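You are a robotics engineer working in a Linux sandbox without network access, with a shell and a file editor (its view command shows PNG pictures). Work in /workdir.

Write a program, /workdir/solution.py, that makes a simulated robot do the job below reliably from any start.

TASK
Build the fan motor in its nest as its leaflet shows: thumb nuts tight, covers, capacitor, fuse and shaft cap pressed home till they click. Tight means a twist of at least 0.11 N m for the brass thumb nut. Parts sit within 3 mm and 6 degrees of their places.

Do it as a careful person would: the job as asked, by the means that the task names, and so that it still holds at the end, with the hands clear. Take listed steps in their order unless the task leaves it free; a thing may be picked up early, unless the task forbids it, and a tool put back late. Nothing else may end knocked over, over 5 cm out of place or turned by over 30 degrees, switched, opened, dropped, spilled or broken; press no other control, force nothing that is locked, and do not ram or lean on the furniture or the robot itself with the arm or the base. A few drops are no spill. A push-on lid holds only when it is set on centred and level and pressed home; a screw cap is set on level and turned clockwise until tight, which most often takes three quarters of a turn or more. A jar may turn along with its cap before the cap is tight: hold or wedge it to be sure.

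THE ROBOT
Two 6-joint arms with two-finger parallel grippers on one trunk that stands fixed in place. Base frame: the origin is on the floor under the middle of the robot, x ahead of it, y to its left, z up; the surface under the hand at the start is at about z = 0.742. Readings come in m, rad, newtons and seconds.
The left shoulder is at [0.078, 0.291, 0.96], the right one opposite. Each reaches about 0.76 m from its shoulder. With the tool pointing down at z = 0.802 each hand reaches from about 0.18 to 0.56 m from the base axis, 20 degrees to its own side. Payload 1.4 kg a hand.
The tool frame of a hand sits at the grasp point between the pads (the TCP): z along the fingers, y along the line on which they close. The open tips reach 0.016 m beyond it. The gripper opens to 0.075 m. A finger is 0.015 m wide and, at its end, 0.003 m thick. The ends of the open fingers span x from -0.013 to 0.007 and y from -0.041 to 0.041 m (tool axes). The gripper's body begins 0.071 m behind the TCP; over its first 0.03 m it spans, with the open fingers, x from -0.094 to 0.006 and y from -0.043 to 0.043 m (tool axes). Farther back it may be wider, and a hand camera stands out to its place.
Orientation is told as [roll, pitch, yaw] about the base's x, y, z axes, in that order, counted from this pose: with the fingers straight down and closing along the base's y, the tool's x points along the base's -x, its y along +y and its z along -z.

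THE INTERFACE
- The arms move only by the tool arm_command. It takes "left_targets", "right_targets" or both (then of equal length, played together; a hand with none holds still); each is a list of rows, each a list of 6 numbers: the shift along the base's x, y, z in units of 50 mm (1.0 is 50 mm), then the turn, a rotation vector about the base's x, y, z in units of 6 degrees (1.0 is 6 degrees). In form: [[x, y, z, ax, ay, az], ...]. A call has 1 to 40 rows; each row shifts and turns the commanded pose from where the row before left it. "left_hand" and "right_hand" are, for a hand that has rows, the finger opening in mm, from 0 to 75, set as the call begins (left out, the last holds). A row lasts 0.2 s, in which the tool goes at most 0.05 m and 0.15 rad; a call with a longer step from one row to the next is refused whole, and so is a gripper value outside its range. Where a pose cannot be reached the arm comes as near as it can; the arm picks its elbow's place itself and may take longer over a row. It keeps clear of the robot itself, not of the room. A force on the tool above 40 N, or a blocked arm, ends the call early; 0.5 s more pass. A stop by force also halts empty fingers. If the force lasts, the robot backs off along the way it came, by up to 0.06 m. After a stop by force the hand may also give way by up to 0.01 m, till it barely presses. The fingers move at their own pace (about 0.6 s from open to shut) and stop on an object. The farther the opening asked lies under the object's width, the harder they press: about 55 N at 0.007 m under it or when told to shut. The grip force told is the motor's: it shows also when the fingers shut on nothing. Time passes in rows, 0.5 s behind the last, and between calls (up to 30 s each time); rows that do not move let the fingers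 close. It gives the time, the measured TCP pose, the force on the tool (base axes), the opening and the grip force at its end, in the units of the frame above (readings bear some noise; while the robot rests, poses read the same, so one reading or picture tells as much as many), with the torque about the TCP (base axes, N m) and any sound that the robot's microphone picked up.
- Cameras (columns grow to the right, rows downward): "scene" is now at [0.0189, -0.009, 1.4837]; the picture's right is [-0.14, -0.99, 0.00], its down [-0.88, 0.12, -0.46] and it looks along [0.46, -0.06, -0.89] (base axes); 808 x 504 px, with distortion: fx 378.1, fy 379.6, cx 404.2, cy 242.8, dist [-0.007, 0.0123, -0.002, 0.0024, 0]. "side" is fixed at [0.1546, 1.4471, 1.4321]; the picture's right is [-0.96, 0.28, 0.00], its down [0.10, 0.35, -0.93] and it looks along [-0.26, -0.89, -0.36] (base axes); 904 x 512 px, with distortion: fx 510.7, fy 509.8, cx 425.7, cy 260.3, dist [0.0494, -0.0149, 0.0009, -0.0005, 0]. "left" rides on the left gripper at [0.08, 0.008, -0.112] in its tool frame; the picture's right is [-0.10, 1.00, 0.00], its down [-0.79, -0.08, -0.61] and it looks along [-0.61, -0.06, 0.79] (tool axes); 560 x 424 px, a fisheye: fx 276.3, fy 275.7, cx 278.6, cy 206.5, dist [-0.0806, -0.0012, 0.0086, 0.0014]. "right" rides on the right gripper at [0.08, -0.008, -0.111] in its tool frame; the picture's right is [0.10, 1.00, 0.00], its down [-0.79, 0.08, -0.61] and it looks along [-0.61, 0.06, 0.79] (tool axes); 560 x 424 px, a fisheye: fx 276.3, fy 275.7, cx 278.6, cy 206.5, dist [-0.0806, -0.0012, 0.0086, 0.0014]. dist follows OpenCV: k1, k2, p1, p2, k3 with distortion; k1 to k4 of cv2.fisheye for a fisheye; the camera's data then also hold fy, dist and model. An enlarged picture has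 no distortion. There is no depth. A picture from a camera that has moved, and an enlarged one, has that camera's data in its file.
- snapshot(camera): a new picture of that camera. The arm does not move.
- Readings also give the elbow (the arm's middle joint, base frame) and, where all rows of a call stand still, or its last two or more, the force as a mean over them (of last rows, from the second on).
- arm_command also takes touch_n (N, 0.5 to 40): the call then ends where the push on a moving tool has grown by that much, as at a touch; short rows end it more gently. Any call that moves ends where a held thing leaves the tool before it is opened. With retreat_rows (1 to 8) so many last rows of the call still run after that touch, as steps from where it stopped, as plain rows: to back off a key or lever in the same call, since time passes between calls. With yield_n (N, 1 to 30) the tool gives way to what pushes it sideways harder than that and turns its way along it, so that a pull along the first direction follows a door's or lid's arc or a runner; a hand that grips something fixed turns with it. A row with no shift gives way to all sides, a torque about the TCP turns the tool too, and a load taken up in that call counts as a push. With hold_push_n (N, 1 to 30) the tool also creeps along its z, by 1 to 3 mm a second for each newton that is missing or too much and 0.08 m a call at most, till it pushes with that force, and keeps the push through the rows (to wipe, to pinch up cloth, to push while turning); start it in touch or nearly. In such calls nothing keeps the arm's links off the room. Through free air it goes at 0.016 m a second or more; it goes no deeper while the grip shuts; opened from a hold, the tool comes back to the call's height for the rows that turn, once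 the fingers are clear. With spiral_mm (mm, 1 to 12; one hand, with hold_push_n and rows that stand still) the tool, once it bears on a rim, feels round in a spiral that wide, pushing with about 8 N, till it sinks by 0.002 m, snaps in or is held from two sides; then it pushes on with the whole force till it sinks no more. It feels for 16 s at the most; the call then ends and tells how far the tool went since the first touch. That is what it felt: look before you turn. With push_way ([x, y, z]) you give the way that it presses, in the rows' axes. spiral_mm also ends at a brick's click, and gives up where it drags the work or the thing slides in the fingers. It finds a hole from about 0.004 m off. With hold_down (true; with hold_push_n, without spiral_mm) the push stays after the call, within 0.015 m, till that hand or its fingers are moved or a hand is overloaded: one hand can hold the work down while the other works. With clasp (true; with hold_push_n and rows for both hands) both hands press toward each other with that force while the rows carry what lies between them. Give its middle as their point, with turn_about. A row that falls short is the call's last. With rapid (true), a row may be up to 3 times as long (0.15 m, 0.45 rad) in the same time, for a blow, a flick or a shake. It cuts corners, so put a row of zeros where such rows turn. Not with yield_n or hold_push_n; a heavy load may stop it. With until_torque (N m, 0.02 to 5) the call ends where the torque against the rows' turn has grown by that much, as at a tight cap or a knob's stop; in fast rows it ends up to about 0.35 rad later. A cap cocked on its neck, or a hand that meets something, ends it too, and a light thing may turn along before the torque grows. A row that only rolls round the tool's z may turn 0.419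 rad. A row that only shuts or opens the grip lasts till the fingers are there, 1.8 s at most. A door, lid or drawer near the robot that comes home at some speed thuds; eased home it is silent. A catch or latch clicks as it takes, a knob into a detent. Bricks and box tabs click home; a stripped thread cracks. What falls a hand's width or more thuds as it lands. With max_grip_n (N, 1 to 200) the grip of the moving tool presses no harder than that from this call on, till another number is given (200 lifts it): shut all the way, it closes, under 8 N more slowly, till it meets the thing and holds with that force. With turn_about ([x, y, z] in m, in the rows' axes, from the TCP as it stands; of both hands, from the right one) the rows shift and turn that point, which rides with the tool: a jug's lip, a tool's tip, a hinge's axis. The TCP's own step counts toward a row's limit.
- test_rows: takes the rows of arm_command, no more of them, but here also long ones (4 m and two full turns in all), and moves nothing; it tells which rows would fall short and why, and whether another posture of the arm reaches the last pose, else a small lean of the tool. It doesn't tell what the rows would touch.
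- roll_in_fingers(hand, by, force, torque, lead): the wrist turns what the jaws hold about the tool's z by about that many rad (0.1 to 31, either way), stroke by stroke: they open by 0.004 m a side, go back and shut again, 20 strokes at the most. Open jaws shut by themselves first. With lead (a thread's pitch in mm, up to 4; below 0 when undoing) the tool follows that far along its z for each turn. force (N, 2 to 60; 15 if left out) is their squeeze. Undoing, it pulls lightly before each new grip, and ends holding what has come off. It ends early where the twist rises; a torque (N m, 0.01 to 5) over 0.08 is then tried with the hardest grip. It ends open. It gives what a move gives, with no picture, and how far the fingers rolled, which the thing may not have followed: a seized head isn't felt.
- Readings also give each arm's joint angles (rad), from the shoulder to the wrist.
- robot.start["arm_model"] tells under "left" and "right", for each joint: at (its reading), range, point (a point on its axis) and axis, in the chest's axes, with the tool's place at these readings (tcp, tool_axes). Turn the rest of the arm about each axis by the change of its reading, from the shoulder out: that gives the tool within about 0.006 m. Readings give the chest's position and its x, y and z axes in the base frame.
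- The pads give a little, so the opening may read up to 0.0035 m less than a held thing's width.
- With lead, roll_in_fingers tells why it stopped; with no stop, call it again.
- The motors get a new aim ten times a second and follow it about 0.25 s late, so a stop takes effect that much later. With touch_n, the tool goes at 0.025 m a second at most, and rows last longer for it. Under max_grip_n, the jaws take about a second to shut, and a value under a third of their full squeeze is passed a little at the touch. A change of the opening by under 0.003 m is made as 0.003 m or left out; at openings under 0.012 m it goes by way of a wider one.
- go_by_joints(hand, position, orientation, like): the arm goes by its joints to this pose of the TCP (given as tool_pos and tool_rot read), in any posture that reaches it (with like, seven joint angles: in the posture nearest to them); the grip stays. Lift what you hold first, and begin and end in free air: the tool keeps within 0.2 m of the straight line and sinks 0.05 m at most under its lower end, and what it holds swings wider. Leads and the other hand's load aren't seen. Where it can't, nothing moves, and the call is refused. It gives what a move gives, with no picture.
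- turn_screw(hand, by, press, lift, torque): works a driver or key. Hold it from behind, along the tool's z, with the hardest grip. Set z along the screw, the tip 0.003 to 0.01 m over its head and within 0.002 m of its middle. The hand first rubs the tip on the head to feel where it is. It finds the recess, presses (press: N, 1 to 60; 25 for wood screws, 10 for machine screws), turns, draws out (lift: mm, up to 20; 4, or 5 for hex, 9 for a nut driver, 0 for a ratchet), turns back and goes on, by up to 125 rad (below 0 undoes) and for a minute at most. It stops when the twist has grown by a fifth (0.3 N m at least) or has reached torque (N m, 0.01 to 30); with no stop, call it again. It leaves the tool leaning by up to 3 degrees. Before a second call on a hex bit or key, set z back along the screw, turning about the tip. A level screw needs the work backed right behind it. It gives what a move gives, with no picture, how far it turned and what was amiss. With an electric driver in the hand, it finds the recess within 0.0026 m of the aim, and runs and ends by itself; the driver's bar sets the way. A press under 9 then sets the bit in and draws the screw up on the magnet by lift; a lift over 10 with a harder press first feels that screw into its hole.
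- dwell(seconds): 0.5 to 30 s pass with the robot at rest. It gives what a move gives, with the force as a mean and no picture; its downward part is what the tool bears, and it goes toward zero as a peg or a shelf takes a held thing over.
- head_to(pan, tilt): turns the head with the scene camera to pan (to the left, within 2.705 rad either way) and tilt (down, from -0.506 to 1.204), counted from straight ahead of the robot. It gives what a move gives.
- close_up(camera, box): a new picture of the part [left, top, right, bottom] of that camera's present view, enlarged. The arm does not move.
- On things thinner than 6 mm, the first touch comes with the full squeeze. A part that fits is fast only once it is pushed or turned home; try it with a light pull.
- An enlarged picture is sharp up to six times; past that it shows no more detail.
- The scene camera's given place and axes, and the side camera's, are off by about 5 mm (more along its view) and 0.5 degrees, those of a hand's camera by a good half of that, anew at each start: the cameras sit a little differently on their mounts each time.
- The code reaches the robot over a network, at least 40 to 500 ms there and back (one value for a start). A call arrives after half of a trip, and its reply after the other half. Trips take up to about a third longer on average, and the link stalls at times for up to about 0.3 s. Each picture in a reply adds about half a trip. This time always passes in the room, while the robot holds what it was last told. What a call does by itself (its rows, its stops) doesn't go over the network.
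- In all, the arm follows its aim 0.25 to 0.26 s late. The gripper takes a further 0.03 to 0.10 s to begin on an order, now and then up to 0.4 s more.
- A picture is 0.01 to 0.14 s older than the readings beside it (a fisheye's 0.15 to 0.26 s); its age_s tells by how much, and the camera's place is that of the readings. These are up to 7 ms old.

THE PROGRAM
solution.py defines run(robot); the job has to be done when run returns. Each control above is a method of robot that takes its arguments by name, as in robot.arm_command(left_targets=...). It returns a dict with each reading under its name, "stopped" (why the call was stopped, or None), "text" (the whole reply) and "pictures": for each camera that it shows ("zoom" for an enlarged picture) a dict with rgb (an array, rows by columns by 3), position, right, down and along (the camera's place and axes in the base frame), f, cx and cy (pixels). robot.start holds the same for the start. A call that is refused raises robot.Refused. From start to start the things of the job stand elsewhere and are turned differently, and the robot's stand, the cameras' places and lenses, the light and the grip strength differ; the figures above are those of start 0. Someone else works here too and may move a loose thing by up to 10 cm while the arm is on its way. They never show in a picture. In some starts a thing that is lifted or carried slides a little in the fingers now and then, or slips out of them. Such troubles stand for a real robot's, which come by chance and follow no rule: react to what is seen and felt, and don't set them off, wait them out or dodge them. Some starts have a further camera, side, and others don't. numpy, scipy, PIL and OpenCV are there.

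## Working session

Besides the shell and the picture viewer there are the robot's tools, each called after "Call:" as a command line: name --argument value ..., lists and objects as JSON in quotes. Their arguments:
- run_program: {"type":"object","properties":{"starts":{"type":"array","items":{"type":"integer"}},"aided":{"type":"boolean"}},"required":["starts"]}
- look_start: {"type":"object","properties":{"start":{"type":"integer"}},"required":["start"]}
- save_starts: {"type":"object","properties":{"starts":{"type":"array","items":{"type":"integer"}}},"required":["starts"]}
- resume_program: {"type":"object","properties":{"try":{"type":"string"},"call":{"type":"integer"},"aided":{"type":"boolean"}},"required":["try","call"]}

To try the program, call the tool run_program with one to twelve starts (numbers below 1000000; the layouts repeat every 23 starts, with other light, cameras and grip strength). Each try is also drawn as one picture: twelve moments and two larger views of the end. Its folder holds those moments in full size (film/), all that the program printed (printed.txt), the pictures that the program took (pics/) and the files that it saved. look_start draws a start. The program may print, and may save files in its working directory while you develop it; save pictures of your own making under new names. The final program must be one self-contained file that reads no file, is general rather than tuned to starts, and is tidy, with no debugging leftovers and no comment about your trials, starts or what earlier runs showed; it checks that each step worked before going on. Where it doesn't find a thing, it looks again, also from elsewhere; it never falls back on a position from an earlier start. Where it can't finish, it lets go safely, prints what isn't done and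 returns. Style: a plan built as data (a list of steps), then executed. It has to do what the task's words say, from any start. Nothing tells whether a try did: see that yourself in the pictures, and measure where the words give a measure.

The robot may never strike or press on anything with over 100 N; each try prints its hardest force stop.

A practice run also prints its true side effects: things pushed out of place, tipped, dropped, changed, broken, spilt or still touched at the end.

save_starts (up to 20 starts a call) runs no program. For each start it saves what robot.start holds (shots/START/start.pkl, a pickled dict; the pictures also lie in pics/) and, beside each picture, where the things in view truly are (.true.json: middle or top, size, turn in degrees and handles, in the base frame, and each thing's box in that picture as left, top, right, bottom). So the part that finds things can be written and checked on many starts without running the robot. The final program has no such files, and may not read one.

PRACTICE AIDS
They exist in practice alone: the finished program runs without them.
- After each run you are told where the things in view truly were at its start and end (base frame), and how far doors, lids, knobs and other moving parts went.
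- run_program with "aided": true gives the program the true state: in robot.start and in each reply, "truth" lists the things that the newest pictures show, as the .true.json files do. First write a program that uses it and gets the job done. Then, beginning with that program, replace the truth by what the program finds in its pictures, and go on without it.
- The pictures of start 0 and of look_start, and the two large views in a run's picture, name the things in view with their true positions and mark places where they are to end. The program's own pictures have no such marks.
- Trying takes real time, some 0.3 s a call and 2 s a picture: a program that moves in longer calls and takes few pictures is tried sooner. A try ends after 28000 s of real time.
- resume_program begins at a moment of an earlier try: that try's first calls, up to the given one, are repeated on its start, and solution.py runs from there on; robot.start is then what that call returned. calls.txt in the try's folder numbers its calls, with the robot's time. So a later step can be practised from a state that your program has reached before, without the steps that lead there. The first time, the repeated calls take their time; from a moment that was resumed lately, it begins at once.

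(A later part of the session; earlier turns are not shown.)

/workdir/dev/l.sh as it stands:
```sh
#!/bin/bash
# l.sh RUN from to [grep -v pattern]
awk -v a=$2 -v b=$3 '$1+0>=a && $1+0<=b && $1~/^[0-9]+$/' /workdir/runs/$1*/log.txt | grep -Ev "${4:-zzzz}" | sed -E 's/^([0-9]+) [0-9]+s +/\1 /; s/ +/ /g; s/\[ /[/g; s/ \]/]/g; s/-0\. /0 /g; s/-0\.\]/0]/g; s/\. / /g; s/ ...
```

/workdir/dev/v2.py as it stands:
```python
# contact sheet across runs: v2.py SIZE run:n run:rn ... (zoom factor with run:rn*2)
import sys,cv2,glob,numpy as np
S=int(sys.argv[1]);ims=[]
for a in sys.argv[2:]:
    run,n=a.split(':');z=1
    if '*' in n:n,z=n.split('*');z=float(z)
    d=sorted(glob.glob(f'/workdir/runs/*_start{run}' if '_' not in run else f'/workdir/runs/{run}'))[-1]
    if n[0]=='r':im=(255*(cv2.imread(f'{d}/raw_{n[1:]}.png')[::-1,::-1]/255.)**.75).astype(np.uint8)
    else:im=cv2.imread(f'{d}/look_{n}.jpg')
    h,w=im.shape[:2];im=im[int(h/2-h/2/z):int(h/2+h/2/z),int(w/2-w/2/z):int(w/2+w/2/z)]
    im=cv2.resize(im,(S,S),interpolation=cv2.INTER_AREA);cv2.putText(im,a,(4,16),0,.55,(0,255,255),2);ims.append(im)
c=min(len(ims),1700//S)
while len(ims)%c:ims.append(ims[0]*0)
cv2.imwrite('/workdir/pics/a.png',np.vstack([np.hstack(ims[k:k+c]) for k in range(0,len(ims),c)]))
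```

```bash
cd /workdir; bash dev/s.sh 040_start140 | cut -c1-1800; bash dev/l.sh 040_start140 20 200 'see nest ok' | cut -c1-130 | head -130
```

```text
# 040_start140
0@0 find lost []; 1@6 find; 2@14 find; 3@23 fuse l22>22* l-34>56 l-33>60^r !62 the fuse is not in the fingers l59>-31* lost [] l-34>56 l-34>59^r !94 the fuse is not in the fingers l57>-32* lost [] l-34>56 l-33>60^r !124 the fuse is not in the fingers l59>-31* lost [] l-34>56 l-34>58^r [157 stop the force on the tool ]^ [159 stop the force on the tool ] [161 stop the force on the tool ] [163 stop the force on the tool ] [165 stop the force on the tool ]^ [167 stop the force on the tool ]r [171 stop the force on the tool ]r [175 stop the force on the tool ]r [179 stop the force on the tool ]r [183 stop the force on the tool ]r !187 the hand's camera does not find the nest l68>-13* lost [] r50>-40* l28>28 l29>29^r (snap); 5@260 capacitor r2>2* r50>-40* r20>20 r20>22^r; 6@322 press THUMB (snap); 7@337 bush r16>16 r16>17^r; 9@377 felt l56>56 [386 stop the held thing left th] l57>56^; 11@402 black r-20>-20 r-20>-20^; 12@426 press THUMB (snap); 13@440 spacer r20>20 r20>20^r; 14@466 gather NONE NONE NONE r53>53 OTHERWISE@469 NONE NONE NONE r54>54 lost []; 15@495 stator r24>24 r24>24^^r; 16@523 rotor r44>44 r45>44^^; 17@546 spacer r24>24 r25>24^; 18@573 shield r28>28 r29>28^^r^^; 19@607 nut l40>40 l39>40^^rr; 20@637 screw tw0.160/19; 21@924 nut r24>24 r23>24^rr; 22@954 screw tw0.131/120; 23@1019 nut r12>12 r12>12^r; 24@1050 screw tw0.185/142; 25@1106 nut r12>12 r12>12^rrr; 26@1136 screw tw0.153/109; 27@1203 bush r24>24 r23>24^; 29@1231 felt r24>24 [1243 stop the held thing left th] r25>24^^; 31@1258 blue r24>24 r24>24^^^^ (snap); 33@1290 shaft l-34>56 OTHERWISE@1293 l-22>68 l-22>69^r (snap); 35@1325 put | end 1326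 3782s
20 r travel.settle 27 tcp [415.4 -4.4 816.3] F [0.3 -0.5 -0.4] w50.0 g0 
22 r travel.settle 36 tcp [524.9 -150 842.7] F [0.8 0.1 0.3] w50.0 g0 
23 offsets right [-42.4 -7.4 19.5 22.2 51.1 47.9] trim [-1.3 -5.4 -3.5 -1.4 0.3 3.1]
23 ==== STEP 3 set the fuse in
23 PLAN fuse left pitch 22>22 final False cost 11.5 open 36 goal at [-186.1 133.7 7] tilt [-46.6 33.3] yaw -105.0
24 r travel.park 28 tcp [132.4 -508.3 1001.3] F [0.7 -1.1 1] w50.0 g0 
26 l travel.settle 47 tcp [366.6 -144 790.7] F [1.1 -1.3 0] w36.0 g0 
27 see fuse ok sup 0.74 n224 d [0.5 -2.2 2.7] [-0.1 0 0.8] at [4.4 -203.3 7] tilt [-53.6 20.2] yaw -177.3
27 marks 0.3>6.0 
28 l approach.settle 16 tcp [368.7 -145.5 793.5] F [1.6 -0.8 -0.3] w36.0 g0 
29 see fuse ok sup 0.75 n211 d [0.4 -0.1 0.1] [0 0.2 0.1] at [4.7 -203.2 7] tilt [-53.6 20.2] yaw -160.7
29 marks 6.0>6.0 
30 l take.glide 9 tcp [373.6 -157.8 776.6] F [-0.3 0.7 0] w36.0 g0 
31 l take.glide 5 tcp [375.1 -156.3 763.9] F [-2.5 1.7 0] w36.0 g0 
32 l home_in.nudge 2 tcp [373.9 -156.9 760.6] F [-2 1.6 0.2] w36.0 g0 
33 l home_in.nudge 2 tcp [374.4 -159.3 761.7] F [-1.8 1.5 -0.3] w36.0 g0 
34 l take.grip 2 tcp [374.4 -159.5 762] F [0.6 -1.9 -0.3] w21.2 g52 
35 l take.settle 20 at [4.1 -204.3 41] tilt [-53.6 20.2] yaw -177.3 F [-0.1 -1.5 -0.1] w21.2 g52 
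36 see fuse ok sup 0.61 n261 d [0.1 0.2 1.7] [2.7 1.3 0] at [4.1 -204.2 41.8] tilt [-53.5 20.2] yaw 164.7
36 marks 6.0>6.0 
37 l travel.settle 39 at [-188.2 134.5 28.3] tilt [-46.6 33.2] yaw 127.9 F [-0.5 0.5 -0.3] w21.2 g52 
38 see fuse ok sup 0.68 n254 d [0.1 -0.1 -0.2] [-2.6 -0.5 0.2] at [-188.1 134.5 28.6] tilt [-46.8 33.1] yaw 82.1
39 l set_aside.rub 23 at [-186.9 133.8 5.6] tilt [-46.7 33.2] yaw 100.5 F [0.9 0.7 -0.4] w20.9 g52 
40 l set_aside.let_go 2 tcp [478.6 217.3 759.4] F [0.3 -0.4 -1] w20.9 g52 
41 l let_go.grip 2 tcp [478.6 217.1 759.4] F [0.5 -0.3 -1.2] w36.0 g0 
42 l withdraw.glide 10 tcp [479.4 216.8 797.2] F [0.2 0.3 -0.8] w36.0 g0 
42 PLAN fuse left pitch -34>56 final True cost 7.8 open 36 goal at [-66 0 13] tilt [0 0] yaw 0.0
44 l travel.settle 47 tcp [475 241.6 793.3] F [-0.4 0.2 0] w36.0 g0 
45 see fuse ok sup 0.72 n198 d [-0.4 -2.2 -2.1] [1 0.6 -0.3] at [-185.1 133.3 7] tilt [-46.4 33.6] yaw 151.2
45 marks 6.0>6.0 
46 l approach.settle 16 tcp [477.4 238.8 790.6] F [1 0.7 -0.1] w36.0 g0 
47 see fuse ok sup 0.69 n186 d [0 0.3 -0.6] [0.1 0.2 0] at [-185.1 133.4 7] tilt [-46.4 33.5] yaw 153.4
47 marks 6.0>6.0 
48 l take.glide 10 tcp [477.6 220.3 775.8] F [-0.3 -0.2 1.1] w36.0 g0 
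49 l take.glide 5 tcp [479.5 219.5 763.5] F [-1.8 -0.4 0.1] w36.0 g0 
50 l home_in.nudge 2 tcp [479.5 219.8 760.6] F [-1.2 -1.3 0.9] w36.0 g0 
51 l take.grip 2 tcp [479.7 219.6 760.7] F [-0.6 1.2 1.2] w21.2 g52 
52 l take.settle 20 at [-184.9 135.2 43.5] tilt [-46.4 33.6] yaw 149.3 F [0.1 -0.8 -0.2] w21.2 g52 
53 see fuse ok sup 0.87 n177 d [0.3 -1.1 -1.7] [-3.6 0.4 -0.9] at [-184.1 134.4 42.8] tilt [-45.9 34.2] yaw -55.8
53 marks 6.0>6.0 
53 PLAN fuse left pitch -33>60 final True cost 3.1 open 28 goal at [-66 0 13] tilt [0 0] yaw 0.0
55 l travel.settle 48 at [-66.4 -0.7 27.4] tilt [0 -0.1] yaw 0.2 F [-0.6 0 -0.5] w20.9 g52 
57 see fuse ok sup 0.74 n130 d [-1.4 1.3 0.2] [-0.3 -0.3 -0.5] at [-66.1 0.3 26.1] tilt [-0.5 -0.1] yaw -0.4
58 l enter.glide 4 at [-64.3 -0.9 16.3] tilt [-0.4 -0.1] yaw 0.1 F [-0.6 1.4 0] w20.9 g52 
59 l enter.rub 15 at [-66.1 -0.2 14.3] tilt [-0.1 -0.1] yaw -0.1 F [0.4 -0.4 0.1] w20.9 g52 
61 see fuse NO sup 0.00 n0 d [0 0 0] [0 0 0] at [-66.2 -0.1 14.6] tilt [-0.1 -0.1] yaw -0.1
62 l rise.glide 5 at [-68 -0.8 27.2] tilt [0.4 0] yaw -0.1 F [2.4 -0.7 -1.7] w20.9 g52 
62 PRINT Trouble: the fuse is not in the fingers
62 PLAN fuse left pitch 59>-31 final False cost 5.1 open 28 goal at [-186.1 133.7 7] tilt [-46.6 33.3] yaw 127.6
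64 l travel.settle 52 at [-187 133.1 28.2] tilt [-46.7 33.2] yaw -128.9 F [0.1 0.4 -0.8] w20.9 g52 
65 see fuse ok sup 0.82 n184 d [-0.2 0 1] [0.7 -0.6 0] at [-187.2 133.1 28.8] tilt [-46.7 33.2] yaw 101.8
66 l set_aside.rub 23 at [-187 132.1 6.3] tilt [-46.6 33.3] yaw -65.8 F [-1.3 -0.7 -0.2] w20.9 g52 
67 l set_aside.let_go 2 tcp [476.3 219.7 760.1] F [-0.4 0.8 -0.4] w20.9 g51 
68 l let_go.grip 2 tcp [476.4 219.5 760.2] F [0.5 0.2 -0.3] w36.0 g0 
69 l withdraw.glide 10 tcp [478.7 220.5 796.5] F [0.1 0.4 -0.4] w36.0 g0 
70 l clear_hands.park 20 tcp [107.2 518.1 994.6] F [0.3 -0.5 -0.9] w36.0 g0 
74 SURVEY lost []
74 PLAN fuse left pitch -34>56 final True cost 7.8 open 36 goal at [-66 0 13] tilt [0 0] yaw -0.0
75 l travel.settle 35 tcp [472.9 240.3 790.6] F [-0.2 -0.1 0.7] w36.0 g0 
76 see fuse ok sup 0.73 n211 d [-0.1 -1.5 -1.7] [0.8 0.4 0.3] at [-185.5 131.8 7] tilt [-46.8 33] yaw 151.5
76 marks 6.0>6.0 
77 l take.glide 11 tcp [474.2 219.6 772.1] F [-0.6 0.9 0.4] w36.0 g0 
78 l home_in.nudge 2 tcp [476.7 218.3 772.9] F [-1 0.7 -0.6] w36.0 g0 
79 l take.glide 4 tcp [480 221 762.3] F [-0.4 0.1 0.6] w36.0 g0 
80 l home_in.nudge 2 tcp [478.4 219.3 761.3] F [-0.9 -0.6 0.7] w36.0 g0 
81 l take.grip 2 tcp [478.3 219.3 760.9] F [-0.7 0.6 1.5] w21.2 g52 
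82 l take.settle 20 at [-184.3 133.4 41.4] tilt [-46.9 32.9] yaw 168.5 F [1.2 0 -0.5] w20.9 g52 
83 see fuse ok sup 0.85 n174 d [-0.1 0.7 -1.7] [-3.9 0.2 -0.6] at [-184.9 133.6 40.8] tilt [-46.5 33.3] yaw -55.1
83 marks 6.0>6.0 
83 PLAN fuse left pitch -34>59 final True cost 3.1 open 28 goal at [-66 0 13] tilt [0 0] yaw 0.0
85 l travel.settle 49 at [-68.4 0.3 26.7] tilt [0.2 -0.1] yaw 0.1 F [-1.2 0.2 0] w20.9 g52 
87 see fuse ok sup 0.80 n125 d [-1.1 1.1 0.3] [-1.2 -0.8 -0.5] at [-69 1.8 26.3] tilt [-1 0.1] yaw -0.2
88 l home_in.nudge 2 at [-65.1 1 25.2] tilt [-2.3 0.1] yaw -0.8 F [-0.1 0.7 0.4] w20.9 g52 
89 l home_in.nudge 2 at [-65.4 0.1 24.4] tilt [-2 0.2] yaw -0.8 F [0.6 0.4 0.7] w20.9 g52 
90 l enter.glide 4 at [-65.6 -0.6 15.2] tilt [-0.4 0] yaw -0.2 F [-0.6 -0.8 1.1] w20.9 g52 
91 l enter.rub 15 at [-65.9 0.4 14.2] tilt [0 0] yaw 0.0 F [-0.2 -0.4 -0.2] w20.9 g52 
93 see fuse NO sup 0.00 n0 d [0 0 0] [0 0 0] at [-66.1 -0.3 14.5] tilt [0 0] yaw -0.0
94 l rise.glide 5 at [-69.2 -1.1 26.4] tilt [0.4 0.2] yaw -0.1 F [1.1 -0.8 -0.8] w20.9 g52 
94 PRINT Trouble: the fuse is not in the fingers
94 PLAN fuse left pitch 57>-32 final False cost 5.1 open 28 goal at [-186.1 133.7 7] tilt [-46.6 33.3] yaw 118.3
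96 l travel.settle 52 at [-186.9 132.2 23.9] tilt [-46.5 33.4] yaw -144.1 F [0.2 0.2 -0.7] w20.9 g52 
97 see fuse ok sup 0.88 n174 d [0.1 -0.2 -1.6] [-0.6 0.6 -0.1] at [-186.6 132.1 22.8] tilt [-46.5 33.5] yaw -105.7
98 l set_aside.rub 21 at [-186.3 134.4 5.3] tilt [-46.7 33.2] yaw 141.5 F [0 0 0.2] w20.9 g52 
99 l set_aside.let_go 2 tcp [478.5 220.3 761.5] F [0.8 0.2 -0.7] w20.9 g52 
100 l let_go.grip 2 tcp [478.6 220.4 761.5] F [1 0.4 -0.8] w36.0 g0 
101 l withdraw.glide 10 tcp [478.9 220.4 797] F [-0.7 -0.5 -1.3] w36.0 g0 
102 l clear_hands.park 20 tcp [107.6 518.6 996.7] F [0.3 0.8 0.8] w36.0 g0 
106 SURVEY lost []
106 PLAN fuse left pitch -34>56 final True cost 7.8 open 36 goal at [-66 0 13] tilt [0 0] yaw 0.0
107 l travel.settle 35 tcp [474.7 240.7 789.2] F [0.4 -0.1 -0.1] w36.0 g0 
108 see fuse ok sup 0.70 n211 d [0.1 0.4 -1.3] [0.5 0.4 0.4] at [-185.8 135.1 7] tilt [-46.8 33] yaw 161.2
108 marks 6.0>6.0 
109 l take.glide 10 tcp [478 221.6 775] F [0.1 0.4 0.4] w36.0 g0 
110 l take.glide 5 tcp [478.5 222.8 761.6] F [-0.6 0.4 0.6] w36.0 g0 
111 l take.grip 2 tcp [480.3 223 762] F [-1.3 0.3 0] w20.9 g52 
112 l take.settle 20 at [-184.7 135.9 44.7] tilt [-46.8 33] yaw 122.0 F [-0.1 0.5 0.2] w20.9 g52 
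113 see fuse ok sup 0.88 n176 d [0 0.3 -1.5] [-3.6 0.2 -0.3] at [-185 136.1 44.3] tilt [-46.6 33.2] yaw -46.5
113 marks 6.0>6.0 
113 PLAN fuse left pitch -33>60 final True cost 2.9 open 28 goal at [-66 0 13] tilt [0 0] yaw -0.0
115 l travel.settle 48 at [-64.9 0.4 27.5] tilt [0.1 -0.1] yaw 0.0 F [0.7 0.1 0.3] w20.9 g52 
117 see fuse ok sup 0.80 n128 d [-1.2 1.1 0.3] [-0.8 -0.6 -0.5] at [-66.2 1.2 26.6] tilt [-0.9 0.3] yaw -0.3
118 l home_in.nudge 2 at [-64.1 -0.6 25.9] tilt [-1.2 0.2] yaw -0.6 F [0.6 0 0.5] w20.9 g52 
119 l home_in.nudge 2 at [-66 1 23.4] tilt [-0.6 0] yaw -0.2 F [0.2 -0.1 -0.6] w20.9 g53 
120 l enter.glide 4 at [-64.3 -0.9 16.3] tilt [-0.5 0.1] yaw 0.1 F [-1.9 2.4 2.1] w20.9 g52 
121 l enter.rub 15 at [-65.8 -0.4 14.4] tilt [0 0.1] yaw 0.1 F [1.4 -0.9 0.7] w20.9 g52 
123 see fuse NO sup 0.00 n0 d [0 0 0] [0 0 0] at [-66 0 14.7] tilt [-0.1 0] yaw 0.2
124 l rise.glide 5 at [-68.1 -0.2 26.4] tilt [0 0] yaw 0.3 F [0.9 -0.4 -1.1] w20.9 g52 
124 PRINT Trouble: the fuse is not in the fingers
124 PLAN fuse left pitch 59>-31 final False cost 4.8 open 28 goal at [-186.1 133.7 7] tilt [-46.6 33.3] yaw 109.1
126 l travel.settle 52 at [-184.3 132.9 27.6] tilt [-46.6 33.3] yaw 110.8 F [0.6 0.4 -0.4] w20.9 g52 
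127 see fuse ok sup 0.89 n175 d [0 -0.1 -1.3] [1 0.8 0] at [-184.3 132.9 26.5] tilt [-46.6 33.3] yaw 170.4
128 l set_aside.rub 23 at [-187.8 132.9 5.2] tilt [-46.7 33.2] yaw -170.7 F [-0.5 0.8 -0.8] w20.9 g52 
129 l set_aside.let_go 2 tcp [475.8 222 761.8] F [0.8 0.5 -0.8] w20.9 g52 
130 l let_go.grip 2 tcp [475.7 222 761.8] F [-0.6 -0.5 -0.5] w36.0 g0 
131 l withdraw.glide 10 tcp [476.7 222.4 795.9] F [-0.7 -0.4 -1] w36.0 g0 
132 l clear_hands.park 20 tcp [107.2 517.8 994.5] F [0.8 -1.2 -0.4] w36.0 g0 
136 SURVEY lost []
136 PLAN fuse left pitch -34>56 final True cost 7.8 open 36 goal at [-66 0 13] tilt [0 0] yaw -0.0
137 l travel.settle 34 tcp [472.5 242.7 790.5] F [0.3 0.3 -0.4] w36.0 g0 
138 see fuse ok sup 0.73 n198 d [-0.6 -0.4 -1] [0.7 0.1 0.2] at [-187.5 132.5 7] tilt [-46.7 33.1] yaw 139.1
138 marks 6.0>6.0 
139 l take.glide 11 tcp [473.6 220.7 775.3] F [-0.4 0.6 0.8] w36.0 g0 
140 l home_in.nudge 2 tcp [474.8 220.8 773.4] F [-1.6 0 0.7] w36.0 g0 
141 l home_in.nudge 2 tcp [475.9 221.2 773.9] F [0.4 -0.1 -0.9] w36.0 g0 
142 l take.glide 5 tcp [477.9 222.7 762.1] F [-0.8 0 0.4] w36.0 g0 
143 l home_in.nudge 2 tcp [476.9 221.5 761.4] F [-1.1 -0.4 -0.6] w36.0 g0 
144 l take.grip 2 tcp [476.9 221.3 761.4] F [-0.9 -1.2 0.1] w21.2 g52 
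145 l take.settle 20 at [-188 133 41.7] tilt [-46.7 33.2] yaw 135.0 F [0.3 -0.7 -0.9] w21.2 g51 
146 see fuse ok sup 0.87 n157 d [0 1.1 -1.5] [-2.2 -1.9 -0.4] at [-188.9 133.8 41.1] tilt [-46.4 33.6] yaw 3.1
146 marks 6.0>6.0 
```

```bash
cd /workdir; bash dev/l.sh 040_start140 147 262 | cut -c1-140 | head -60; python dev/v2.py 420 040_start140:57 040_start140:60 040_start140:61
```

```text
148 l travel.settle 46 at [-67.7 -0.9 27] tilt [0.3 0.2] yaw 0.1 F [-1 0.2 -1.1] w20.9 g52 
149 see nest ok sup 0.75 n307 d [-0.7 -0.1 0.7] [0.1 0 -0.1] 
150 see fuse ok sup 0.82 n115 d [-1.1 1.1 0.3] [-0.5 -0.7 0.3] at [-67.9 -0.5 26.4] tilt [-0.3 0.2] yaw 0.6
150 see nest ok sup 0.68 n557 d [-0.1 0.3 -0.1] [-0.1 0 -0.1] 
151 l home_in.nudge 2 at [-65.4 0.2 26.6] tilt [-1.1 -0.1] yaw 0.7 F [-0.4 -0.4 0] w20.9 g52 
152 l enter.glide 4 at [-65.6 0.8 16] tilt [-0.3 -0.1] yaw 0.1 F [-1.6 0.5 0.3] w20.9 g52 
153 l enter.rub 15 at [-65.4 -0.3 14.3] tilt [0.1 0.1] yaw 0.1 F [0.2 -0.8 0.5] w20.9 g52 
154 see nest ok sup 0.83 n108 d [0.4 -1.1 -0.1] [-0.1 -0.1 -0.1] 
155 see fuse ok sup 0.40 n56 d [-0.2 0.1 1.4] [1.1 0.1 0.3] at [-66.8 0.2 15.7] tilt [1 -0.5] yaw 0.5
155 see fuse ok sup 0.95 n57 d [0.2 -0.1 0.1] [1.3 1.1 0.1] at [-76.3 1.1 17.7] tilt [36.8 -2.6] yaw 3.2
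155 see nest ok sup 0.84 n101 d [0.1 -0.1 -0.1] [0.1 0.1 0] 
156 l rise.glide 3 at [-76.4 0.6 22.4] tilt [36.7 -2.6] yaw 3.3 F [1.7 -0.1 -0.8] w20.9 g53 
157 STOPPED stopped in row 5 (left hand): the force on the tool passed its limit at 49 N (the readings are from after the stop); the command
158 l enter.glide 8 at [-75.2 0.4 42.7] tilt [24 0.6] yaw 1.0 F [0 1.1 -0.2] w20.9 g52 
159 STOPPED stopped in row 2 (left hand): the force on the tool passed its limit at 54 N (the readings are from after the stop); the command
160 l home_in.nudge 2 at [-77.8 2.3 50.7] tilt [21.2 2.1] yaw 0.7 F [-0.5 -0.5 1.5] w20.9 g52 
161 STOPPED stopped in row 2 (left hand): the force on the tool passed its limit at 53 N (the readings are from after the stop); the command
162 l home_in.nudge 2 at [-82.2 3.3 62] tilt [17.2 3.2] yaw 0.3 F [-0.1 0.9 0.5] w20.9 g52 
163 STOPPED stopped in row 3 (left hand): the force on the tool passed its limit at 55 N (the readings are from after the stop); the command
164 l home_in.nudge 2 at [-88 5.1 73.4] tilt [12.7 4.6] yaw -0.1 F [-0.7 0.8 2.6] w20.9 g52 
165 STOPPED stopped in row 5 (left hand): the force on the tool passed its limit at 45 N (the readings are from after the stop); the command
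166 l enter.glide 18 at [-88.2 7.8 74] tilt [12.4 6.5] yaw -0.4 F [0 0.6 1.6] w20.9 g52 
167 STOPPED stopped in row 3 (left hand): the force on the tool passed its limit at 50 N (the readings are from after the stop); the command
168 l enter.rub 15 at [-88.4 9.3 74.3] tilt [12.3 7.1] yaw -0.4 F [-0.8 0.8 0.5] w20.9 g52 
169 see nest ok sup 0.88 n139 d [-1 -0.5 1] [-0.1 -0.1 -0.1] 
170 see fuse ok sup 0.64 n13 d [0.5 -0.7 -1.1] [0.5 0.8 -0.4] at [-87.4 9.9 72.4] tilt [13.3 7.3] yaw -0.8
170 see fuse ok sup 0.85 n28 d [1.5 -0.7 0.6] [3 4 -1.7] at [-78.7 10 74.1] tilt [-7.8 10] yaw 2.1
170 see nest ok sup 0.88 n163 d [-0.6 0.9 0] [0 0 0.1] 
171 STOPPED stopped in row 3 (left hand): the force on the tool passed its limit at 49 N (the readings are from after the stop); the command
172 l enter.rub 15 at [-75.4 7.4 69.5] tilt [-6 9.1] yaw 1.6 F [0.8 -0.6 -1.3] w20.9 g52 
173 see nest ok sup 0.88 n141 d [-0.9 -0.4 0.4] [0 0 0] 
174 see fuse ok sup 0.80 n8 d [0.1 -0.1 0.1] [0.9 0.9 -0.3] at [-75.2 8.2 69.2] tilt [-4.6 9.2] yaw 1.4
174 see nest ok sup 0.87 n182 d [-0.5 0.7 0.1] [0 0 0.1] 
175 STOPPED stopped in row 3 (left hand): the force on the tool passed its limit at 62 N (the readings are from after the stop); the command
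176 l enter.rub 15 at [-74.4 7.1 68.2] tilt [-4.2 8.4] yaw 1.3 F [0.2 1 -1] w20.9 g52 
177 see nest ok sup 0.89 n125 d [0.4 0.1 0] [0 0 0] 
178 see fuse ok sup 0.85 n11 d [0.2 -0.2 0.1] [1.1 1.2 -0.4] at [-74.7 6.7 68.3] tilt [-2.5 8.5] yaw 0.9
178 see nest ok sup 0.88 n208 d [-0.3 0.5 0] [0 0.1 0.1] 
179 STOPPED stopped in row 3 (left hand): the force on the tool passed its limit at 48 N (the readings are from after the stop); the command
180 l enter.rub 15 at [-74.5 7 69] tilt [-2.7 8.9] yaw 0.9 F [-0.4 -0.4 0.5] w20.9 g52 
181 see nest ok sup 0.89 n128 d [-0.1 -0.1 0.2] [0 0 0] 
182 see fuse NO sup 0.00 n0 d [0 0 0] [0 0 0] at [-74.5 7.1 68.8] tilt [-2.7 8.9] yaw 0.9
182 see fuse ok sup 0.76 n23 d [0.3 -0.2 0.7] [0.7 -1.6 0.5] at [-68.2 12.2 96.5] tilt [-57 -1.9] yaw 128.4
182 see nest ok sup 0.86 n186 d [-0.4 0.7 0.1] [0 0.1 0.1] 
183 STOPPED stopped in row 3 (left hand): the force on the tool passed its limit at 53 N (the readings are from after the stop); the command
184 l enter.rub 15 at [-39.6 25.8 56.2] tilt [-56.6 -3.1] yaw 56.1 F [-0.5 -0.2 0.5] w21.2 g52 
185 see nest NO sup 0.00 n0 d [0 0 0] [0 0 0] 
186 see nest NO sup 0.00 n0 d [0 0 0] [0 0 0] 
187 l rise.glide 2 at [-39.6 26.1 55] tilt [-56.5 -3] yaw 55.4 F [-0.8 0.7 0] w21.2 g52 
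187 PRINT Trouble: the hand's camera does not find the nest
187 PLAN fuse left pitch 68>-13 final False cost 0.5 open 28 goal at [-206 -163.3 0] tilt [0 0] yaw -15.6
188 l travel.settle 37 at [-204.8 -164.4 19.4] tilt [0 0.3] yaw -15.6 F [0.6 -0.5 -0.1] w20.9 g52 
189 see fuse NO sup 0.33 n223 d [0.1 -1.2 -1.9] [-0.6 0.3 1.7] at [-204.8 -164.4 19.4] tilt [0 0.3] yaw -15.6
189 see fuse ok sup 0.75 n163 d [-0.4 0 0.5] [-2 3.1 -1.7] at [-230.8 -159.7 29.3] tilt [50.9 -12.1] yaw -31.6
190 l set_aside.rub 23 at [-231.8 -159.1 8.3] tilt [50.9 -11.9] yaw -30.9 F [-0.8 1.3 1.1] w20.9 g52 
191 l set_aside.let_go 2 tcp [253.5 8.3 767.9] F [-0.6 -0.3 0.1] w20.9 g52 
192 l let_go.grip 2 tcp [253.1 7.8 768.5] F [-0.4 0.8 0.4] w36.0 g0 
193 l withdraw.glide 10 tcp [254.5 8 803.7] F [0.3 0.1 0.1] w36.0 g0 
194 l clear_hands.park 25 tcp [108.3 521.8 998.6] F [0.9 1.8 0.4] w36.0 g0 
198 SURVEY lost []
```

View /workdir/pics/a.png

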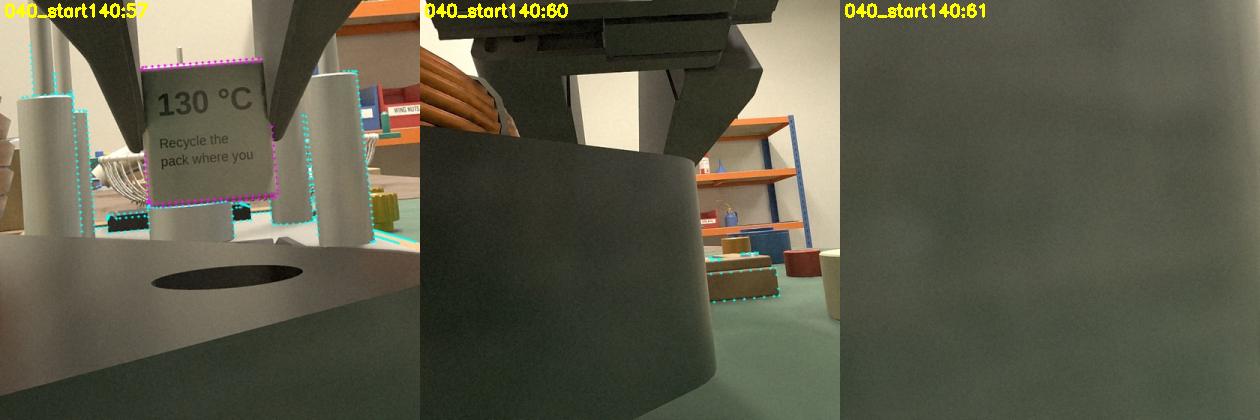

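```bash
cd /workdir; bash dev/s.sh 040_start150 | cut -c1-2500; grep -n "STEP 22" runs/040_start150/log.txt
```

```text
# 040_start150
0@0 find lost ['rotor', 'nut']; 1@6 find; 2@14 find; 3@23 fuse r30>30* l50>-40* l28>28 l28>29^rr (snap); 5@101 capacitor r50>-40* r32>32 r32>32^rrrrr; 6@161 press THUMB (snap); 7@176 bush l24>24* r20>20 r19>20^^r; 9@228 felt r-16>-16 [234 stop the held thing left th] r-16>-16^^; 11@253 black r-20>-20 r-19>-19^^r; 12@280 press THUMB (snap); 13@295 spacer r20>20 r20>20^^r; 14@320 gather; 15@320 stator r24>24 r23>24^; 16@343 rotor l23>18* !374 the rotor is not where it was lost ['rotor'] r64>64 r62>63^^; 17@418 spacer r28>28 r28>28^r; 18@446 shield r32>32 r31>32^^^^r; 19@473 nut l48>48 l47>47^; 20@501 screw tw0.168/22; 21@1000 nut r28>28 r29>29^r; 22@1026 screw tw0.000/120 tw0.000/120 tw0.000/120 tw0.000/120 tw0.000/120 tw0.000/120 tw0.000/120 tw0.000/120 !1244 the nut does not come tight lost [] tw0.000/120 tw0.000/120 tw0.000/120 tw0.000/120 tw0.000/120 tw0.000/120 tw0.000/120 tw0.000/120 !1381 the nut does not come tight lost [] tw0.000/120 tw0.000/120 tw0.000/120 tw0.000/120 tw0.000/120 tw0.000/120 tw0.000/120 tw0.000/120 !1520 the nut does not come tight lost [] tw0.000/120 tw0.000/120 tw0.000/120 tw0.000/120 tw0.000/120 tw0.000/120 tw0.000/120 tw0.000/120 !1660 the nut does not come tight lost [] tw0.000/120 tw0.000/120 tw0.000/120 tw0.000/120 tw0.000/120 tw0.000/120 tw0.000/120 tw0.000/120 !1798 the nut does not come tight lost []; 23@1803 nut l24>24 l25>25^r^^ (thud) !1861 the nut is not in its seat lost ['nut'] l28>28 OTHERWISE@1869 NONE NONE NONE NONE NONE !1869 no grasp brings the nut to its place lost ['nut'] NONE NONE NONE NONE NONE !1874 no grasp brings the nut to its place lost ['nut'] NONE NONE NONE NONE NONE !1878 no grasp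 brings the nut to its place lost ['nut'] NONE NONE NONE NONE NONE !1882 no grasp brings the nut to its place lost ['nut'] | end 1886 5525s
1098:1026 2397s ==== STEP 22 screw the thumb nut tight
```

```bash
cd /workdir; bash dev/l.sh 040_start150 1026 1062 | cut -c1-140; echo; bash dev/l.sh 040_start150 1803 1870 'see nest ok' | cut -c1-140 | head -75
```

```text
1026 see nut ok sup 0.83 n198 d [0.8 0.9 -1.6] [-0.3 0 0] at [-31.8 32 91.3] tilt [-0.2 0.2] yaw 45.0
1026 ==== STEP 22 screw the thumb nut tight
1027 r travel.park 28 tcp [108 -525.3 1000.4] F [-0.6 1.4 -1.7] w23.6 g0 
1029 l travel.settle 45 tcp [551.4 -26.8 872.3] F [-0.6 -0.5 0.4] w26.5 g0 
1030 see nest ok sup 0.71 n513 d [-7.8 -2.7 -0.3] [0.4 0.5 0.1] 
1031 see nut ok sup 0.81 n147 d [-1 0.1 -1] [-0.1 -0.3 0] at [-31.9 31.5 91.8] tilt [-0.2 -0.1] yaw 44.5
1032 l screw_down.settle 20 tcp [549.3 -23.9 849.1] F [0.4 -0.2 -0.2] w26.5 g0 
1033 l ready.settle 16 tcp [549.7 -23.3 844] F [-0.8 -0.6 0] w26.5 g0 
1034 l ready.settle 16 tcp [550.2 -24.2 845.7] F [0 -0.5 -0.1] w26.5 g0 
1035 l turn_nut.stroke 17 tcp [568.6 -8.3 846.7] F [2.1 -2.5 -0.2] w16.8 g59 Tz0.05
1036 l stroke.settle 28 tcp [544.5 -25.3 843.6] F [0.9 -0.6 0.2] w25.8 g0 Tz0.05
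1037 l ready.settle 17 tcp [550.1 -23.1 845.9] F [0 -1.1 0] w25.8 g0 
1038 l ready.settle 16 tcp [550.4 -23.2 845.1] F [-0.3 0.2 -0.6] w25.8 g0 
1039 l turn_nut.stroke 17 tcp [568.6 -9.7 846.7] F [2.4 -3.5 -0.5] w16.5 g59 Tz0.07
1040 l stroke.settle 28 tcp [546.2 -24 845.6] F [-0.4 1.4 0.8] w26.5 g0 Tz-0.03
1041 l ready.settle 17 tcp [549.9 -23.3 846.5] F [0.3 -0.2 -0.2] w26.5 g0 
1042 l ready.settle 16 tcp [550.6 -23.3 846.4] F [-0.2 0 0.2] w26.5 g0 
1043 l turn_nut.stroke 17 tcp [567.2 -12.1 848.4] F [3.6 -3.1 0.1] w16.7 g59 Tz0.04
1044 l stroke.settle 28 tcp [546.5 -25.2 846.9] F [-0.4 -0.3 -0.6] w26.7 g0 Tz0.01
1045 l ready.settle 17 tcp [549.4 -22.9 842.8] F [-0.3 0.1 0.7] w26.7 g0 
1046 l ready.settle 16 tcp [549.1 -23.6 845.4] F [0.7 -0.2 0.1] w26.7 g0 
1047 l ready.settle 16 tcp [550.1 -23.6 845.9] F [1.1 -2 -0.4] w26.7 g0 
1048 l turn_nut.stroke 17 tcp [568.5 -10.1 847.4] F [1.1 -3.2 -0.9] w16.7 g59 Tz0.06
1049 l stroke.settle 28 tcp [547 -24.8 848.4] F [-0.2 0.7 -0.1] w26.5 g0 Tz-0.04
1050 l ready.settle 17 tcp [549.4 -22.3 842.7] F [0.7 1.3 0.3] w26.5 g0 
1051 l ready.settle 17 tcp [549.1 -22.9 843.7] F [-0.2 0.2 -0.2] w26.5 g0 
1052 l ready.settle 16 tcp [549.3 -23.7 845.8] F [0.4 -1.5 0.8] w26.5 g0 
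1053 l ready.settle 16 tcp [549.8 -22.3 847.8] F [-0.4 0.9 -0.3] w26.5 g0 
1054 l ready.settle 16 tcp [548.7 -22.8 844.8] F [0.7 -1.4 -1.4] w26.5 g1 
1055 l ready.settle 16 tcp [550 -22.7 847.6] F [-0.3 -0.4 0.2] w26.5 g0 
1056 l ready.settle 16 tcp [549.2 -22.8 844.7] F [0.5 -0.6 0.2] w26.5 g0 
1057 l ready.settle 16 tcp [550.3 -22.9 847.2] F [-0.2 -0.2 0.7] w26.5 g0 
1058 l ready.settle 16 tcp [550 -23.6 842.7] F [-0.3 0.2 0.4] w26.5 g0 
1059 l ready.settle 16 tcp [550 -23.2 846.6] F [0.1 0.3 -0.3] w26.5 g0 
1060 l ready.settle 16 tcp [549 -22.4 843.2] F [0.1 -1 -1] w26.5 g0 
1061 l ready.settle 16 tcp [548.2 -22.6 843.9] F [0 0.3 -0.1] w26.5 g0 
1061 TWIST 0.000 sweep 120 lean 64 asked 8.3 turns
1062 l screw_down.settle 21 tcp [549.3 -21.7 870.5] F [1 -0.1 -0.8] w26.5 g0 

1803 SURVEY lost []
1803 ==== STEP 23 set the nut in
1803 PLAN nut left pitch 24>24 final True cost 3.2 open 32 goal at [-31.5 -31.5 92.3] tilt [0 0] yaw 0.0
1805 l travel.settle 41 tcp [546.7 67.9 793.6] F [0.3 0.5 0.4] w31.6 g0 
1806 see nut ok sup 0.84 n125 d [6.1 3.4 -1.6] [0.2 -0.3 0.2] at [-97.4 108.2 0] tilt [0 -0.2] yaw 44.5
1807 l approach.settle 17 tcp [547.3 69.7 791.5] F [1.2 -0.4 -0.3] w31.6 g0 
1808 see nut ok sup 0.84 n148 d [2.2 2.1 -0.6] [0 -0.1 0.1] at [-97.4 109.2 0] tilt [0 -0.2] yaw 44.5
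1809 l approach.settle 17 tcp [548.9 71.1 794.4] F [0.1 0.1 -0.2] w31.6 g0 
1810 see nut ok sup 0.84 n150 d [0.5 0 -0.5] [0 0 0] at [-97.2 109.3 0] tilt [0 -0.2] yaw 44.5
1811 l approach.settle 16 tcp [547.3 70.5 792.4] F [-2 0.6 -0.4] w31.6 g0 
1812 l take.glide 10 tcp [558.9 80.4 777] F [-0.5 0.5 1] w31.6 g0 
1813 l home_in.nudge 2 tcp [567.2 76.2 774.3] F [-2.8 2.1 0.6] w31.6 g0 
1814 l home_in.nudge 2 tcp [567.1 74.8 778.5] F [3.8 -2.6 0.7] w31.6 g0 
1815 l home_in.nudge 2 tcp [567 75.3 778.3] F [1.1 -0.6 -0.7] w31.6 g0 
1816 l take.glide 5 tcp [558.9 78.5 764.7] F [-2.7 1.4 0.9] w31.6 g0 
1817 l home_in.nudge 2 tcp [569.4 74.4 764.9] F [-2.7 2.2 0.1] w31.6 g0 
1818 l home_in.nudge 2 tcp [568.8 74 764.7] F [-1 0.3 0.3] w31.6 g0 
1819 l home_in.nudge 2 tcp [566.4 76 763] F [-2.1 1.5 0] w31.6 g0 
1820 l take.grip 2 tcp [565.6 76 763] F [-1.1 1.9 -0.1] w16.7 g59 
1821 l take.settle 20 at [-107 106.8 30.1] tilt [0 -0.1] yaw 44.9 F [1.9 -1.2 -0.8] w16.7 g59 
1822 see nut ok sup 0.86 n179 d [1.9 1.6 -1.1] [-1.1 -0.9 0] at [-106.7 108.1 29.7] tilt [-1.4 0] yaw 45.0
1822 PLAN nut left pitch 25>25 final True cost 0.1 open 24 goal at [-31.5 -31.5 92.3] tilt [0 0] yaw -45.0
1823 l travel.settle 34 at [-38 -32.7 117.8] tilt [-0.9 0] yaw -44.9 F [0 0.8 -0.5] w16.7 g59 
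1825 see nut ok sup 0.77 n153 d [0.8 -1 -0.8] [-0.1 0.1 0] at [-39.6 -38 116.5] tilt [-0.4 -0.1] yaw -45.2
1826 l line_up.settle 17 at [-41.5 -29 103.7] tilt [0.7 -0.1] yaw -44.4 F [-2.2 1.9 -0.9] w16.7 g59 
1828 see nut ok sup 0.79 n179 d [0.5 -0.5 -0.4] [0 0.1 0] at [-41.6 -30.6 103.4] tilt [0.8 -0.1] yaw -44.5
1829 l line_up.settle 17 at [-37.7 -31.6 104.9] tilt [-0.2 0.3] yaw -44.6 F [-2 2.1 -1.3] w16.7 g59 
1831 see nut ok sup 0.78 n179 d [0.3 -0.2 -0.2] [0 0 0] at [-37.9 -32 104.7] tilt [-0.2 0.3] yaw -44.6
1832 l line_up.settle 16 at [-39.8 -31.3 106.6] tilt [0.1 0.1] yaw -44.8 F [-1.5 1.2 -1.2] w16.7 g59 
1834 see nut ok sup 0.77 n179 d [0.1 -0.1 -0.1] [0 0 0] at [-39.8 -32 106.4] tilt [0.1 0.1] yaw -44.8
1835 l line_up.settle 16 at [-38.2 -32.7 105.7] tilt [-0.1 0.1] yaw -44.7 F [-1 -0.7 0] w16.7 g59 
1836 l home_in.nudge 2 at [-29.2 -29.9 108.8] tilt [-2.2 -0.2] yaw -44.6 F [0.8 -0.9 -1] w16.7 g59 
1837 l home_in.nudge 2 at [-27.7 -31.2 109.3] tilt [-2.4 0] yaw -44.8 F [-0.8 0.3 0.4] w16.7 g59 
1838 l home_in.nudge 2 at [-29.7 -32.1 107.5] tilt [-2 0.2] yaw -44.8 F [1.2 -2.1 0.8] w16.7 g59 
1839 l enter.glide 4 at [-37.8 -32.5 96.9] tilt [-0.2 0] yaw -45.0 F [-2.3 2 -0.6] w16.7 g59 
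1840 l enter.rub 15 at [-42.4 -32.7 94.3] tilt [0.8 0.2] yaw -44.6 F [0.7 -1.1 0.7] w16.7 g59 
1842 see nut ok sup 0.81 n181 d [0.1 -0.2 -0.2] [-0.1 -0.1 0] at [-42.2 -32.6 94.7] tilt [0.6 0.1] yaw -44.6
1843 l rise.glide 5 at [-50.9 -33 101.1] tilt [1.3 0.1] yaw -44.6 F [0 -0.6 0.3] w16.7 g59 
1844 l enter.glide 6 at [-38.9 -29.7 105.9] tilt [-0.1 0.1] yaw -44.9 F [-2.3 1.4 -1.2] w16.7 g59 
1845 l home_in.nudge 2 at [-26.7 -30.8 109.1] tilt [-2.7 0.6] yaw -45.2 F [0.3 -0.2 0.1] w16.7 g59 
1846 l home_in.nudge 2 at [-28.3 -31.5 108.7] tilt [-2.3 0.7] yaw -45.3 F [-1.3 1.8 -0.1] w16.7 g59 
1847 l home_in.nudge 2 at [-29.1 -31 107.9] tilt [-2.1 0.6] yaw -45.2 F [0.3 0.9 -0.5] w16.7 g59 
1848 l enter.glide 4 at [-35.2 -33.1 97.3] tilt [-0.6 0.2] yaw -44.9 F [-2 2.7 -0.1] w16.7 g59 
1849 l lower.rub 18 at [-36 -32.9 96.8] tilt [-1.1 0.2] yaw -44.9 F [1.2 0.2 4.1] w16.7 g59 
1850 l do.let_go 2 tcp [506 -59.7 861.8] F [1.2 -2.9 -0.4] w16.7 g60 
1851 TEXT heard: thud
1851 l let_go.grip 2 tcp [504.9 -58.4 861.3] F [1.1 -0.2 -0.2] w23.6 g0 
1852 l withdraw.glide 8 tcp [499.2 -53 884.4] F [-1.2 0.2 0] w23.6 g0 
1853 l inspect.settle 16 tcp [493.5 -48.6 880.3] F [-0.2 0.5 -0.9] w23.6 g0 
1855 see nut NO sup 0.14 n174 d [2.8 2.1 7] [-5.5 3.9 0] at [-31.5 -31.5 92.3] tilt [0 0] yaw -45.0
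1855 see nut NO sup 0.23 n169 d [4.7 1.1 10.4] [-4.7 6.1 0.1] at [-31.5 -31.5 92.3] tilt [0 0] yaw -45.0
1856 l travel.settle 25 tcp [494.8 8.7 885.3] F [-0.2 0.1 -0.4] w23.6 g0 
1858 see nut NO sup 0.16 n118 d [-0.8 0.4 -8] [-2.2 0.4 0] at [-31.5 -31.5 92.3] tilt [0 0] yaw -45.0
1858 see nut NO sup 0.31 n74 d [5.5 4.4 -9.3] [-10 3.3 0.3] at [-31.5 -31.5 92.3] tilt [0 0] yaw -45.0
1859 l travel.settle 29 tcp [465.5 -55.6 864.4] F [1.1 -1.9 0.3] w23.6 g0 
1861 see nut NO sup 0.20 n166 d [1.5 5.3 4.2] [-3.5 2.4 -0.1] at [-31.5 -31.5 92.3] tilt [0 0] yaw -45.0
1861 see nut NO sup 0.41 n170 d [11.6 5.1 7.1] [0.4 3.1 -0.2] at [-31.5 -31.5 92.3] tilt [0 0] yaw -45.0
1861 PRINT Trouble: the nut is not in its seat
1862 l clear_hands.park 27 tcp [118.3 507.8 1006.3] F [0.9 1.8 1.2] w23.6 g0 
1866 SURVEY lost ['nut']
1866 PLAN nut left pitch 28>28 final True cost 3.0 open 32 goal at [-31.5 -31.5 92.3] tilt [0 0] yaw 0.0
1868 l travel.settle 41 tcp [548.2 101.4 788.9] F [1.2 -0.4 -0.2] w31.6 g0 
1869 see nut NO sup 0.09 n161 d [20.5 10.2 15.3] [-0.9 -2.2 0.3] at [-97.1 119.5 -0.7] tilt [0 0.1] yaw 44.5
1869 see nut NO sup 0.16 n145 d [30.2 8 16.4] [-1.3 -2 -0.5] at [-97.1 119.5 -0.7] tilt [0 0.1] yaw 44.5
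1869 OTHERWISE nut at [-49.3 107.6 11.6] tilt [-21.2 53.2] yaw -72.3
1869 PLAN nut None
1869 PLAN nut None
1869 PLAN nut None
1869 PLAN nut None
1869 PLAN nut None
1869 PRINT Trouble: no grasp brings the nut to its place
1870 l clear_hands.park 25 tcp [118.3 503 1008.2] F [-1 -2.7 -0.8] w31.6 g0 
```

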